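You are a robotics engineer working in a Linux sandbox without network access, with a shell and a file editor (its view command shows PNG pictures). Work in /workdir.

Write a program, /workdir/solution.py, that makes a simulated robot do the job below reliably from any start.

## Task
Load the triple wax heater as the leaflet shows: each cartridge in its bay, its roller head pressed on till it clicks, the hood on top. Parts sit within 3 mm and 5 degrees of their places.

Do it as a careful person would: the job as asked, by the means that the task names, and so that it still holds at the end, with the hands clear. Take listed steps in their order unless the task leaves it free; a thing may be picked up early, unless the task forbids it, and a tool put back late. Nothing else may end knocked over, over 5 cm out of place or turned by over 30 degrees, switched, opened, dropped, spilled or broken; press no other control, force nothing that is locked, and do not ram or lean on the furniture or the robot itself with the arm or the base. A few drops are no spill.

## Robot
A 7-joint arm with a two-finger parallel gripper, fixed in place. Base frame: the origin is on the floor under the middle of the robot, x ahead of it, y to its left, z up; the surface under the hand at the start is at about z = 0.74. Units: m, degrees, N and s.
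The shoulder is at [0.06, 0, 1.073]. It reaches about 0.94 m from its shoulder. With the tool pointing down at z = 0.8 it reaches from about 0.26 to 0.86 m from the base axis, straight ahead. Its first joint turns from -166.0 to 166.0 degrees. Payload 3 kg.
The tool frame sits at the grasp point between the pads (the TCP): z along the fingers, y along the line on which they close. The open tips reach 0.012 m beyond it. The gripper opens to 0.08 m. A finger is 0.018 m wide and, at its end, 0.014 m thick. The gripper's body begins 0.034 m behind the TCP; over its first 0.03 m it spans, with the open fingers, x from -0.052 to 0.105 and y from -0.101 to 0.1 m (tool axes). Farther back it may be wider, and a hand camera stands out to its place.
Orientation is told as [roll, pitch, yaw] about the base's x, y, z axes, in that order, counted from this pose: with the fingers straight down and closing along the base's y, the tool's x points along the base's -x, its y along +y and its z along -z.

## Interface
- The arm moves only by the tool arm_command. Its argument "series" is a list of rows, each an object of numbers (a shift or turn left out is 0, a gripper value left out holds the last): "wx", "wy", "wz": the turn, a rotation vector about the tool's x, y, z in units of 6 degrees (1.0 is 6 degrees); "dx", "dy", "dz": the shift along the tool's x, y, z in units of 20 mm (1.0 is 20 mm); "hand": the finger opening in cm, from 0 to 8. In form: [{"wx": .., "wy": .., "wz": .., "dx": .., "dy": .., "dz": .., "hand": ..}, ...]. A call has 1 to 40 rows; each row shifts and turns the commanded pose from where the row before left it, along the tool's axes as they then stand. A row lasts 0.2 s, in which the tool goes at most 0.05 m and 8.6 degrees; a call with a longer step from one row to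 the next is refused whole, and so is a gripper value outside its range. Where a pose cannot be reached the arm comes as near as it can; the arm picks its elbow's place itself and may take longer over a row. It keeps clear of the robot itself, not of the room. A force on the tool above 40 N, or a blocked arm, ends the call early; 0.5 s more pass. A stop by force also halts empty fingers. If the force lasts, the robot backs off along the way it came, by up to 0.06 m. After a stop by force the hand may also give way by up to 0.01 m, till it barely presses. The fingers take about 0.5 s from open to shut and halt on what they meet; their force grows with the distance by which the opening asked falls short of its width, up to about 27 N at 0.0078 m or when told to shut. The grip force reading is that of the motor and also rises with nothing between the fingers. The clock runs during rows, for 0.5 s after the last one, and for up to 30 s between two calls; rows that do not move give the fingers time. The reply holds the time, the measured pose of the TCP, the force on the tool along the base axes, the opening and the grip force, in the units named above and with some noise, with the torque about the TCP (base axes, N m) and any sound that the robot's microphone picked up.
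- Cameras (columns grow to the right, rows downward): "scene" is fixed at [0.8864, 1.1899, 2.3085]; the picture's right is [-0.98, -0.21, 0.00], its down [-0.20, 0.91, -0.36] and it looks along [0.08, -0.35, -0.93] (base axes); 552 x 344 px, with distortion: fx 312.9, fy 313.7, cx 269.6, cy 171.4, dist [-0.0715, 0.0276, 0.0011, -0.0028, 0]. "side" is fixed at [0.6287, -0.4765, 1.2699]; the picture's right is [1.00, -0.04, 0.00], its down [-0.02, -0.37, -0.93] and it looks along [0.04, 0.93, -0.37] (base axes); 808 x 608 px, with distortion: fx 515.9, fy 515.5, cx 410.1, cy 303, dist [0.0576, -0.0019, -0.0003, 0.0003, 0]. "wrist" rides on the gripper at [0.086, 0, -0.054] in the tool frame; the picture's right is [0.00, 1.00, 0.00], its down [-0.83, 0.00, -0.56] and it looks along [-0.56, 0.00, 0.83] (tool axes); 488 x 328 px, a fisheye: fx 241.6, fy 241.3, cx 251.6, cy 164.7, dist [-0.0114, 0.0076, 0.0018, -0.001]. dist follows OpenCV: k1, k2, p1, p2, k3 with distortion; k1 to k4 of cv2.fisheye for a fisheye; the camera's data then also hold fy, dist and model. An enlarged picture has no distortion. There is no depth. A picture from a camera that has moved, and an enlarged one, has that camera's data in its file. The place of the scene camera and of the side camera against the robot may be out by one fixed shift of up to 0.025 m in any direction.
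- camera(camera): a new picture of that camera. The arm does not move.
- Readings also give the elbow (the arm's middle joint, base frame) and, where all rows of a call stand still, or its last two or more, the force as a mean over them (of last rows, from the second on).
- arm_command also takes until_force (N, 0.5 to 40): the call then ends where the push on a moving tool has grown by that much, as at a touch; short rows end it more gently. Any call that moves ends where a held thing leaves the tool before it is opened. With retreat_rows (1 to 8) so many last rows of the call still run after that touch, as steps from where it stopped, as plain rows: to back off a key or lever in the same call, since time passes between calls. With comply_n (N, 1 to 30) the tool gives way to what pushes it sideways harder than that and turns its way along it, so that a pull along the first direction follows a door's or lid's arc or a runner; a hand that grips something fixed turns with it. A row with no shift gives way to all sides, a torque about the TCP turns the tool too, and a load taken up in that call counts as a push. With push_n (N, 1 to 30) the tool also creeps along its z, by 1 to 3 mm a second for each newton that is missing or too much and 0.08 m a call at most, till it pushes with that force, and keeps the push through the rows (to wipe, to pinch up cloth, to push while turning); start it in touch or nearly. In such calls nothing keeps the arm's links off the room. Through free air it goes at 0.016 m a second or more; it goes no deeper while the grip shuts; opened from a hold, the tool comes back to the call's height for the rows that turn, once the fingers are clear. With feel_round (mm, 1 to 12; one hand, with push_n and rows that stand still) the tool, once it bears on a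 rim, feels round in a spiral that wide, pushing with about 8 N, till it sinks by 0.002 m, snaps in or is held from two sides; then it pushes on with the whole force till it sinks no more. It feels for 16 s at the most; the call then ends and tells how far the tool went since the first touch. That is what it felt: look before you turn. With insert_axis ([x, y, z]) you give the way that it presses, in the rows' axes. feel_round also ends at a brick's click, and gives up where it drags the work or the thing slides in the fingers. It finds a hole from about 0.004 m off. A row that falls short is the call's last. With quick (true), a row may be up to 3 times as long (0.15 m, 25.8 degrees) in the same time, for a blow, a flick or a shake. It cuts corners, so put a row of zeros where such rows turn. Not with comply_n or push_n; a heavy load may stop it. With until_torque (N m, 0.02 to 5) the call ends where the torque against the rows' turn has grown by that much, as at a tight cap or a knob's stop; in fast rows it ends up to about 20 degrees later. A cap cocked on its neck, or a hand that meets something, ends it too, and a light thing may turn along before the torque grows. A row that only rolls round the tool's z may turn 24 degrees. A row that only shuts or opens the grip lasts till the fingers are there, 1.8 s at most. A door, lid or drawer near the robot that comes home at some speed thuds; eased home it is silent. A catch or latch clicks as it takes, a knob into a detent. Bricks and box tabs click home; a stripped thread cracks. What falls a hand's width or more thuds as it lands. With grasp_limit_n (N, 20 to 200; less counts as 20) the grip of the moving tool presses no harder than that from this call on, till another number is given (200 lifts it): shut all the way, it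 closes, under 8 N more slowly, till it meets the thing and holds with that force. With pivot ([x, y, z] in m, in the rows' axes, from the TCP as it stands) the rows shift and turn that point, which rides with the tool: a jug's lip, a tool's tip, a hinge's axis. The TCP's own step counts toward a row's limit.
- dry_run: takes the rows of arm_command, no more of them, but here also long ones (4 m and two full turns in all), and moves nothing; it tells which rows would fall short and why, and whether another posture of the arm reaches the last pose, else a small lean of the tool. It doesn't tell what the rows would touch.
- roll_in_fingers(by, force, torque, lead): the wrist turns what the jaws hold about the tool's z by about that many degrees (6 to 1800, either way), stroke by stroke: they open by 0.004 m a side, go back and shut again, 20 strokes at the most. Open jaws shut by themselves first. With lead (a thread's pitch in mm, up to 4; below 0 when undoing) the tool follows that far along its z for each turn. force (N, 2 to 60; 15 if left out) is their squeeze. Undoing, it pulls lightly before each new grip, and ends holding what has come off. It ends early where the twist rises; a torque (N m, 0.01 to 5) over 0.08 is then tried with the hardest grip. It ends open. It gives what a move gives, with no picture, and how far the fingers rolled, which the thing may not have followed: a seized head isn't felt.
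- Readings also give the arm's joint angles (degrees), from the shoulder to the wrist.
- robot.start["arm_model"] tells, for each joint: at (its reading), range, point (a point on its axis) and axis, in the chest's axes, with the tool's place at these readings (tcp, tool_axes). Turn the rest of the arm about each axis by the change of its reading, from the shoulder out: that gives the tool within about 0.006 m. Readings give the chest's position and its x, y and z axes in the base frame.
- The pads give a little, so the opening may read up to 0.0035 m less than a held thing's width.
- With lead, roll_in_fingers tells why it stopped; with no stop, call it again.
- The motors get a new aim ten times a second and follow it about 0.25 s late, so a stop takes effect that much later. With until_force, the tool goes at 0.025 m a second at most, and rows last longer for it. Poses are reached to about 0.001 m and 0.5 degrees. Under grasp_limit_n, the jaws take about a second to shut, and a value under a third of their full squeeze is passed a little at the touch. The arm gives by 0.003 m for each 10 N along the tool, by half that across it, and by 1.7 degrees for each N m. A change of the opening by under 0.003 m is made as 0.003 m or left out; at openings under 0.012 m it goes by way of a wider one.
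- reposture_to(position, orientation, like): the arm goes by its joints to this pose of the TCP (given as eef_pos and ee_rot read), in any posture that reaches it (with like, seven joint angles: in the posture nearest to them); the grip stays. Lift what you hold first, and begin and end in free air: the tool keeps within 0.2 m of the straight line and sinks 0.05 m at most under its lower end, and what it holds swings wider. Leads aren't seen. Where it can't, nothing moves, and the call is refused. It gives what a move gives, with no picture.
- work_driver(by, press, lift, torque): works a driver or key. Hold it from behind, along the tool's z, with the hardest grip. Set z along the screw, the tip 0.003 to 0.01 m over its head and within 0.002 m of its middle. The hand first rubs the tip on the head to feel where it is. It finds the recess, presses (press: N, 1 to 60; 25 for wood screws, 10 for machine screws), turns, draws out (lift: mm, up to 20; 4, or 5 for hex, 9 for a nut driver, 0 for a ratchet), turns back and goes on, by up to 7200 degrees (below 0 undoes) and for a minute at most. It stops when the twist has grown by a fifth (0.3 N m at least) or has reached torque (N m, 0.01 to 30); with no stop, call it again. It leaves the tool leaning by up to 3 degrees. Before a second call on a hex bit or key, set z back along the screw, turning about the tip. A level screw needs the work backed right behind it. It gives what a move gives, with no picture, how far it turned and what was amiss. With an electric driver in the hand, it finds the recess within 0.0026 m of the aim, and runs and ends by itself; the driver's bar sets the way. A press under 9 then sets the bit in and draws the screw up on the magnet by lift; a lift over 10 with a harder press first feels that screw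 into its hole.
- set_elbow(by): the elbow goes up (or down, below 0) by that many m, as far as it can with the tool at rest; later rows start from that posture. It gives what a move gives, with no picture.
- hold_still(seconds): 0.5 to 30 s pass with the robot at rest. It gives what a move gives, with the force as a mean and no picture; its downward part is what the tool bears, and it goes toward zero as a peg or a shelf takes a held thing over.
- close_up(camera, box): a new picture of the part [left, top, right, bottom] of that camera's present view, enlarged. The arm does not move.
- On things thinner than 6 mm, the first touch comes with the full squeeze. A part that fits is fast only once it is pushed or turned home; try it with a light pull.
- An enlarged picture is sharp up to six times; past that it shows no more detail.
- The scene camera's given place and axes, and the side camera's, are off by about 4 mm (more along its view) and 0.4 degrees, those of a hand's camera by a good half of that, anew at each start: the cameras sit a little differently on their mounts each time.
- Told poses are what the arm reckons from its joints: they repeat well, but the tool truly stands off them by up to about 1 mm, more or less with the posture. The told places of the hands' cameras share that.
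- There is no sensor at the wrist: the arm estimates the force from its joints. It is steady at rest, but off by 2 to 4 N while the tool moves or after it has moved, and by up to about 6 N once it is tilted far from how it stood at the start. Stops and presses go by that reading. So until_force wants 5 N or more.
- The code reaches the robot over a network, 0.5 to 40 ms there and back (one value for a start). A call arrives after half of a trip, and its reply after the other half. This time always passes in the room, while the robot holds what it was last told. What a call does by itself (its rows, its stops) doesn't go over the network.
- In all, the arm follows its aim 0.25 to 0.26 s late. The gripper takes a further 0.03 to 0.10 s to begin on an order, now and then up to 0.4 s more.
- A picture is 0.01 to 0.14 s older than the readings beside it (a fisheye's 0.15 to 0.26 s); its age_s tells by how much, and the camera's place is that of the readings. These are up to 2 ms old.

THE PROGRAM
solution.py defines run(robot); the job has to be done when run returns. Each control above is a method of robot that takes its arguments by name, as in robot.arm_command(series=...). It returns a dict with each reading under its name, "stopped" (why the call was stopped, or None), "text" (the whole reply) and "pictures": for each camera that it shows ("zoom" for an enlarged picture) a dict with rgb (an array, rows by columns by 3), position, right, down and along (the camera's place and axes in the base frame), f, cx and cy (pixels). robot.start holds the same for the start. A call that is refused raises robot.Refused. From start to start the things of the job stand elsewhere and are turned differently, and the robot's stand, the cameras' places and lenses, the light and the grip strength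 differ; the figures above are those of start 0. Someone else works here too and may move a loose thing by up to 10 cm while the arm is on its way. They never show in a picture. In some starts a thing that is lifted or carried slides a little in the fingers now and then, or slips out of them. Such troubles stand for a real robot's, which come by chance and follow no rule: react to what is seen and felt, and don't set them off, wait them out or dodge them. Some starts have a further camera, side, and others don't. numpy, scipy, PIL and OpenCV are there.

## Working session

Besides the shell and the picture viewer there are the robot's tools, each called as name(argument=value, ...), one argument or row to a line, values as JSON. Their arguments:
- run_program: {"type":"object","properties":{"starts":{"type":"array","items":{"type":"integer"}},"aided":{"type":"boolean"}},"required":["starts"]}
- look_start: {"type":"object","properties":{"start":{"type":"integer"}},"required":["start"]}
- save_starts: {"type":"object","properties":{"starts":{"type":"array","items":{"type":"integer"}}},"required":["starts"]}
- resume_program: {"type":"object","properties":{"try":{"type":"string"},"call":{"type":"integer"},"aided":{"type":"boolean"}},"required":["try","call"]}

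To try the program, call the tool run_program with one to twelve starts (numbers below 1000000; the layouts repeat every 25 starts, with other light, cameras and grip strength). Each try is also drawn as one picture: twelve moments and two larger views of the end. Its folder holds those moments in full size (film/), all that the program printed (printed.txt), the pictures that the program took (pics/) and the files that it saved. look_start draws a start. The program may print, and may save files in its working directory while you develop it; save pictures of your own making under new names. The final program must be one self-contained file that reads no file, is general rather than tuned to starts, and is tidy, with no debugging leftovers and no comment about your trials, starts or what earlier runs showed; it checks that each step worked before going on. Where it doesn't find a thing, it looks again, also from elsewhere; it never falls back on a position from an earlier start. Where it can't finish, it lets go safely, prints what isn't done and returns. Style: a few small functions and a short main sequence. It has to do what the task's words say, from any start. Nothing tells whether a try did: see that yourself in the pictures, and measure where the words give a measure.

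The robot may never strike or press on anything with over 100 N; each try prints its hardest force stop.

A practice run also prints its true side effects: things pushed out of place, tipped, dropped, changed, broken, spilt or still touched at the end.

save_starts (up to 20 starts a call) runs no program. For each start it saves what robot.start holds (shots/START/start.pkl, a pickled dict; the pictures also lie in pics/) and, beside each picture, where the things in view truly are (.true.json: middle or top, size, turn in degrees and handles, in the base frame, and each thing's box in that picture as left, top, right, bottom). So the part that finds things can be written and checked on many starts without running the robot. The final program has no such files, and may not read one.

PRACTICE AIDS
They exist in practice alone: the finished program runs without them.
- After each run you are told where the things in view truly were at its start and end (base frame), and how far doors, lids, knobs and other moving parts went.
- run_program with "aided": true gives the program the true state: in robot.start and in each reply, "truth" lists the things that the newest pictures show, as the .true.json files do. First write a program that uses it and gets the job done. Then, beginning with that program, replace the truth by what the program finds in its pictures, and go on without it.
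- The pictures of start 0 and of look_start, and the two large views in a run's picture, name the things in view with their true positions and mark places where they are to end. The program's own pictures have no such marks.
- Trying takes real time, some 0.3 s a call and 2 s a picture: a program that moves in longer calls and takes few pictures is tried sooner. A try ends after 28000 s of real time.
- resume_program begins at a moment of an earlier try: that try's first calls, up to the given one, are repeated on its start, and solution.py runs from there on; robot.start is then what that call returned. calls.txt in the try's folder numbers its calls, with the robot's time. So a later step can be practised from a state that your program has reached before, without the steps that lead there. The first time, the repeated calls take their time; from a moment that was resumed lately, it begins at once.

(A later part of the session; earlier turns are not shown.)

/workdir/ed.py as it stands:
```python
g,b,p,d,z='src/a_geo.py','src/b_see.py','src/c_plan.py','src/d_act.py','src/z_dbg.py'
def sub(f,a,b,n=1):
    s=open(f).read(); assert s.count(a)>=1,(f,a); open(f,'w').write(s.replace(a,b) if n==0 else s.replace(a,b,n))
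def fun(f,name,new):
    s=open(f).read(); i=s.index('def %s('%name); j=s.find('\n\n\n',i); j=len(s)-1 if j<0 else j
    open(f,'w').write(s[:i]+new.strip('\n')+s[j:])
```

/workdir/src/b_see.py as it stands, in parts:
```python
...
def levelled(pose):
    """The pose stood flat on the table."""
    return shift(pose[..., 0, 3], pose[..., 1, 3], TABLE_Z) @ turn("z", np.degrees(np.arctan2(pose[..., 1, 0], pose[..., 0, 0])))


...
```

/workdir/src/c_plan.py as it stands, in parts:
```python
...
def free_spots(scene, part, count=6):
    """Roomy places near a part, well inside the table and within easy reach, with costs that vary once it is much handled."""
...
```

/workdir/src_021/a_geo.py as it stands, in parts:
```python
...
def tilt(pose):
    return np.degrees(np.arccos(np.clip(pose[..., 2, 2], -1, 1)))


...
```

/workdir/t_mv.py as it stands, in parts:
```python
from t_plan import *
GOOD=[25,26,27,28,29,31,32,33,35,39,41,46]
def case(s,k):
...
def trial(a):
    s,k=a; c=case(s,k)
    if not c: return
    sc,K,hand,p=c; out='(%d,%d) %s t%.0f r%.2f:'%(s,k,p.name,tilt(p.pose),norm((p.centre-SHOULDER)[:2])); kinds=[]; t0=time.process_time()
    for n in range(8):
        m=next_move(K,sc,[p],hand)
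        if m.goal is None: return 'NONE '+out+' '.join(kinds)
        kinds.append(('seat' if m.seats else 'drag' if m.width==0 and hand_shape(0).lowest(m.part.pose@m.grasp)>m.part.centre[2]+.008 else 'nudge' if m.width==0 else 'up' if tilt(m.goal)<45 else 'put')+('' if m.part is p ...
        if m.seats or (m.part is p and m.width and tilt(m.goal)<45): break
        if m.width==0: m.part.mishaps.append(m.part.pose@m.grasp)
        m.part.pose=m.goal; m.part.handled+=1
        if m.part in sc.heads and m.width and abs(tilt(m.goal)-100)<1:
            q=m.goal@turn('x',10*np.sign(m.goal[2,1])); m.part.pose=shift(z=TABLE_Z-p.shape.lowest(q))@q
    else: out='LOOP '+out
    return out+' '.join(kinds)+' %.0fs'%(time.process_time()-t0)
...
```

View /workdir/v/a.png

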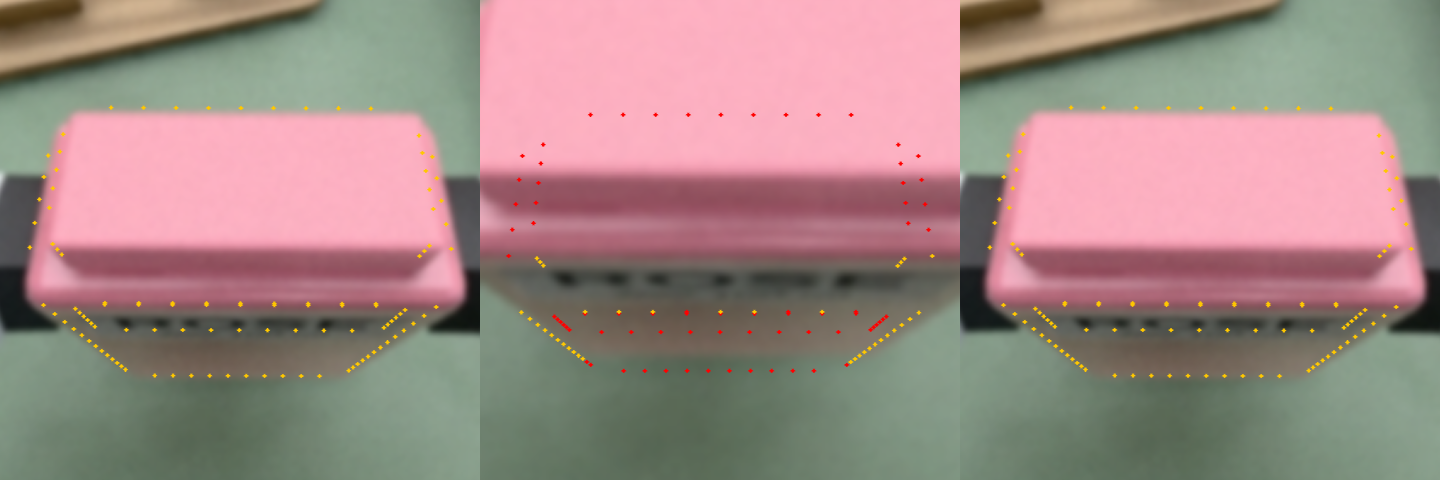

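```bash
cd /workdir && time python3 t_plan.py "[100+k for k in range(25) if k!=19]" 2>&1 | cut -c1-520
```

```text
== 101 | rose t90 c28 w56 l15>15 t90 | rose t90 c11 w56 l48>42 t0 | aloe t90 c11 w56 l18>72 t0 | wide t102 c26 w54 l18>10 t100 | wide t110 c17 w54 l35>57 t18 | narr t120 c26 w54 l31>7 t100 | narr t110 c17 w54 l35>57 t18 | medi t115 c26 w54 l10>14 t100 | medi t110 c17 w54 l35>57 t18 n16 39s
== 100 | rose t90 c11 w56 l39>51 t0 | aloe t90 c25 w56 l4>3 t90 | aloe t90 c10 w56 l24>66 t0 | wide t110 c25 w54 l5>5 t100 | wide t110 c17 w54 l35>57 t18 | narr t103 c28 w54 l28>29 t100 | narr t110 c18 w54 l35>57 t18 | medi t111 c26 w54 l30>41 t100 | medi t110 c17 w54 l35>57 t18 n16 40s
== 103 | rose t90 c10 w25 l57>33 t0 | wide t111 c19 w54 l54>36 t21 | narr t120 c23 w54 l41>54 t27 | medi t111 c20 w54 l30>57 t24 n11 25s
== 102 | aloe t90 c11 w56 l48>42 t0 | wide t113 c17 w54 l62>36 t15 | narr t91 c25 w54 l11>2 t100 | narr t110 c18 w54 l35>57 t18 | hood t0 c9 w20 l0>0 t0 | medi t111 c21 w54 l51>36 t24 n13 33s
== 104 | hone t90 c27 w56 l30>30 t90 | hone t90 c11 w56 l18>72 t0 | wide t110 c25 w54 l2>8 t100 | wide t110 c18 w54 l35>57 t18 | narr t106 c27 w54 l29>32 t100 | narr t110 c17 w54 l35>57 t18 | medi t85 c19 w54 l10>57 t18 n14 31s
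== 105 | wide t118 c22 w54 l55>39 t24 | narr t114 c26 w54 l16>1 t100 | narr t110 c18 w54 l35>57 t18 | medi t110 c26 w54 l5>5 t100 | medi t110 c18 w54 l35>57 t18 n12 28s
== 106 | narr t1 c16 w54 l46>42 t3 | hood t0 c9 w20 l0>0 t0 | wide t110 c26 w54 l19>29 t100 | wide t110 c18 w54 l35>54 t21 | medi t110 c26 w54 l7>17 t100 | medi t110 c18 w54 l35>57 t18 n13 26s
== 107 | wide t131 c25 w54 l6>26 t100 | wide t110 c17 w54 l35>57 t18 | medi t0 c14 w54 l18>18 t0 | hood t0 c9 w20 l0>0 t0 | narr t110 c23 w54 l47>36 t27 n12 28s
== 108 | aloe t90 c12 w56 l18>72 t0 | narr t90 c19 w54 l30>36 t24 | medi t111 c19 w54 l54>36 t21 | hood t0 c9 w20 l0>0 t0 | wide t109 c18 w54 l52>36 t21 n12 28s
== 109 | wide t123 c22 w54 l40>57 t27 | narr t90 c20 w54 l12>57 t21 | medi t113 c19 w54 l38>54 t21 n10 25s
== 110 | hone t0 c6 w25 l18>18 SEAT | rose t90 c25 w56 l9>9 t90 | rose t90 c11 w56 l18>72 t0 | aloe t0 c9 w56 l21>21 t0 | wide t89 c21 w54 l26>36 t27 | narr t91 c15 w54 l52>36 t3 | medi t110 c20 w54 l32>57 t21 n13 35s
== 111 | wide t111 c25 w54 l12>23 t100 | wide t110 c17 w54 l35>57 t18 | narr t116 c26 w54 l8>11 t100 | narr t110 c17 w54 l35>57 t18 | medi t102 c25 w54 l17>10 t100 | medi t110 c17 w54 l35>57 t18 | hood t6 c5 w20 l18>24 SEAT n13 32s
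== 113 | wide t111 c21 w54 l48>36 t27 | narr t91 c13 w54 l34>51 t6 | medi t111 c23 w54 l27>57 t27 n10 22s
== 112 | wide t110 c17 w54 l41>54 t15 | narr t119 c26 w54 l18>35 t100 | narr t110 c17 w54 l35>57 t18 | medi t0 c13 w54 l9>9 t0 n11 28s
== 114 | aloe t90 c27 w56 l9>9 t90 | aloe t90 c11 w56 l21>69 t0 | wide t120 c21 w54 l57>36 t27 | medi t0 c13 w54 l6>6 t0 | narr t90 c15 w54 l57>33 t0 n12 26s
== 115 | wide t106 c26 w54 l16>14 t100 | wide t110 c17 w54 l35>57 t18 | medi t115 c25 w54 l10>20 t100 | medi t110 c17 w54 l35>57 t18 | hood t0 c9 w20 l0>0 t0 n12 23s
== 117 | aloe t90 c11 w56 l18>72 t0 | wide t110 c28 w54 l43>53 t100 | wide t110 c18 w54 l35>57 t18 | medi t110 c19 w54 l35>54 t21 | hood t0 c9 w20 l0>0 t0 | narr t84 c14 w54 l32>51 t3 n13 19s
== 116 | hone t90 c28 w56 l18>18 t90 | hone t90 c11 w56 l27>63 t0 | rose t90 c12 w56 l18>72 t0 | narr t85 c17 w54 l31>36 t18 | hood t0 c9 w20 l0>0 t0 | wide t110 c22 w54 l26>57 t27 | medi t111 c18 w54 l36>57 t18 n14 30s
== 118 | wide t102 c25 w54 l13>8 t100 | wide t110 c17 w54 l35>57 t18 | hood t0 c9 w20 l0>0 t0 | narr t90 c26 w54 l4>7 t100 | narr t110 c18 w54 l32>57 t21 | medi t1 c5 w24 l9>9 SEAT n12 27s
== 120 | hone t90 c16 w56 l27>63 t0 | rose t90 c26 w56 l15>15 t90 | rose t90 c11 w56 l21>69 t0 | wide t117 c20 w54 l57>36 t24 | narr t90 c25 w54 l3>13 t100 | narr t110 c18 w54 l53>36 t21 | medi t110 c26 w54 l2>8 t100 | medi t110 c17 w54 l35>57 t18 n15 35s
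== 121 | aloe t90 c12 w56 l18>72 t0 | rose t90 c-6 w0 l8>8 t90 | rose t90 c11 w56 l24>66 t0 | hone t87 c12 w56 l30>57 t0 | wide t107 c17 w54 l41>54 t15 | hood t0 c9 w20 l0>0 t0 | narr t90 c21 w54 l15>54 t21 n14 43s
== 122 | wide t102 c25 w54 l19>13 t100 | wide t110 c18 w54 l35>57 t18 | medi t111 c25 w54 l6>17 t100 | medi t110 c18 w54 l35>57 t18 | hood t0 c9 w20 l0>0 t0 | narr t89 c27 w54 l25>14 t100 | narr t110 c17 w54 l35>57 t18 n14 31s
== 123 | hone t0 c7 w25 l18>18 SEAT | aloe t0 c9 w56 l24>24 t0 | narr t90 c25 w54 l15>5 t100 | narr t110 c17 w54 l35>57 t18 | medi t1 c4 w24 l6>6 SEAT | hood t0 c10 w20 l6>6 t0 | wide t110 c25 w54 l1>11 t100 | wide t110 c17 w54 l35>57 t18 n13 28s
== 124 | aloe t0 c9 w56 l12>12 t0 | wide t110 c25 w54 l2>8 t100 | wide t110 c17 w54 l35>57 t18 | medi t115 c20 w54 l39>54 t24 | hood t0 c9 w20 l0>0 t0 | narr t90 c14 w54 l36>51 t3 n13 28s
real	5m58.977s
user	11m38.342s
sys	0m5.205s
```

```bash
cd /workdir && ./build.sh dev && grep -n 'def retaking_costs' src/c_plan.py
python3 - <<'E'
from ed import *
sub('t_mv.py',"if m.seats or (m.part is p and m.width and tilt(m.goal)<45): break","if m.seats: break")
sub('t_mv.py',"m.part.pose=m.goal; m.part.handled+=1","m.part.pose=levelled(m.goal) if m.width and tilt(m.goal)<45 else m.goal; m.part.handled+=1")
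sub('t_mv.py',"for n in range(8):","for n in range(9):")
sub('t_mv.py',"GOOD=[25,26,27,28,29,31,32,33,35,39,41,46]","GOOD=[100+k for k in range(25) if k!=19]")
E
tail -8 t_mv.py; (time timeout 560 python3 t_mv.py "[(s,k) for s in range(100,125) if s!=119 for k in range(21) if (s+k)%4==0]") 2>&1 | cut -c1-200 | tail -40
```

```text
1747 solution.py
150:def retaking_costs(kinematics, part, goals, things, costs):
    return out+' '.join(kinds)+' %.0fs'%(time.process_time()-t0)
if __name__=='__main__':
    from multiprocessing import Pool
    jobs=eval(sys.argv[1]); jobs=[(s,k) for s in GOOD for k in jobs] if isinstance(jobs,range) else jobs
    R=[r for r in Pool(2).map(trial,jobs,2) if r]
    for r in R:
        if 'NONE' in r or 'LOOP' in r or len(sys.argv)>2: print(r)
    print(len(R),'nudge',sum('nudge' in r for r in R),'drag',sum('drag' in r for r in R),'bad',[eval(r.split()[1]) for r in R if r[:4] in('NONE','LOOP')])
NONE (109,11) narrow head t90 r0.48:
LOOP (116,0) honey cartridge t90 r0.85:drag drag drag drag drag drag drag drag drag 42s
NONE (124,12) medium head t120 r0.86:
127 nudge 13 drag 8 bad [(109, 11), (116, 0), (124, 12)]

real	5m11.322s
user	9m8.335s
sys	0m37.695s
```

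```bash
cd /workdir && python3 t_top.py "[(109,11),(116,0),(124,12)]"
```

```text
(no output)
```

View /workdir/v/a.png

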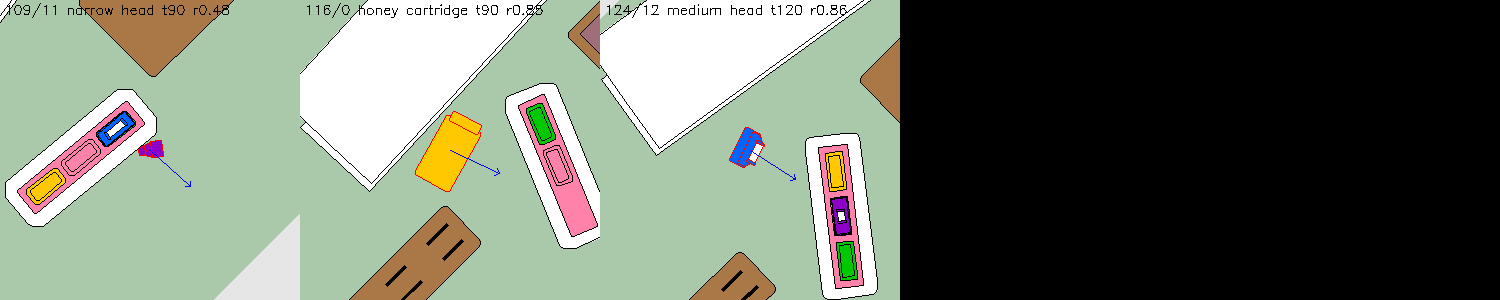

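```bash
cd /workdir; wc -l src/*.py solution.py; cat build.sh
```

```text
   322 src/a_geo.py
   475 src/b_see.py
   313 src/c_plan.py
   537 src/d_act.py
    38 src/x_exp.py
   100 src/z_dbg.py
  1747 solution.py
  3532 total
#!/bin/sh
# ./build.sh [dev]
cd /workdir; cat src/a_geo.py src/b_see.py src/c_plan.py src/d_act.py > solution.py
[ "$1" = dev ] && cat src/z_dbg.py >> solution.py
python3 -c "import ast;ast.parse(open('/workdir/solution.py').read())"; wc -l solution.py
```

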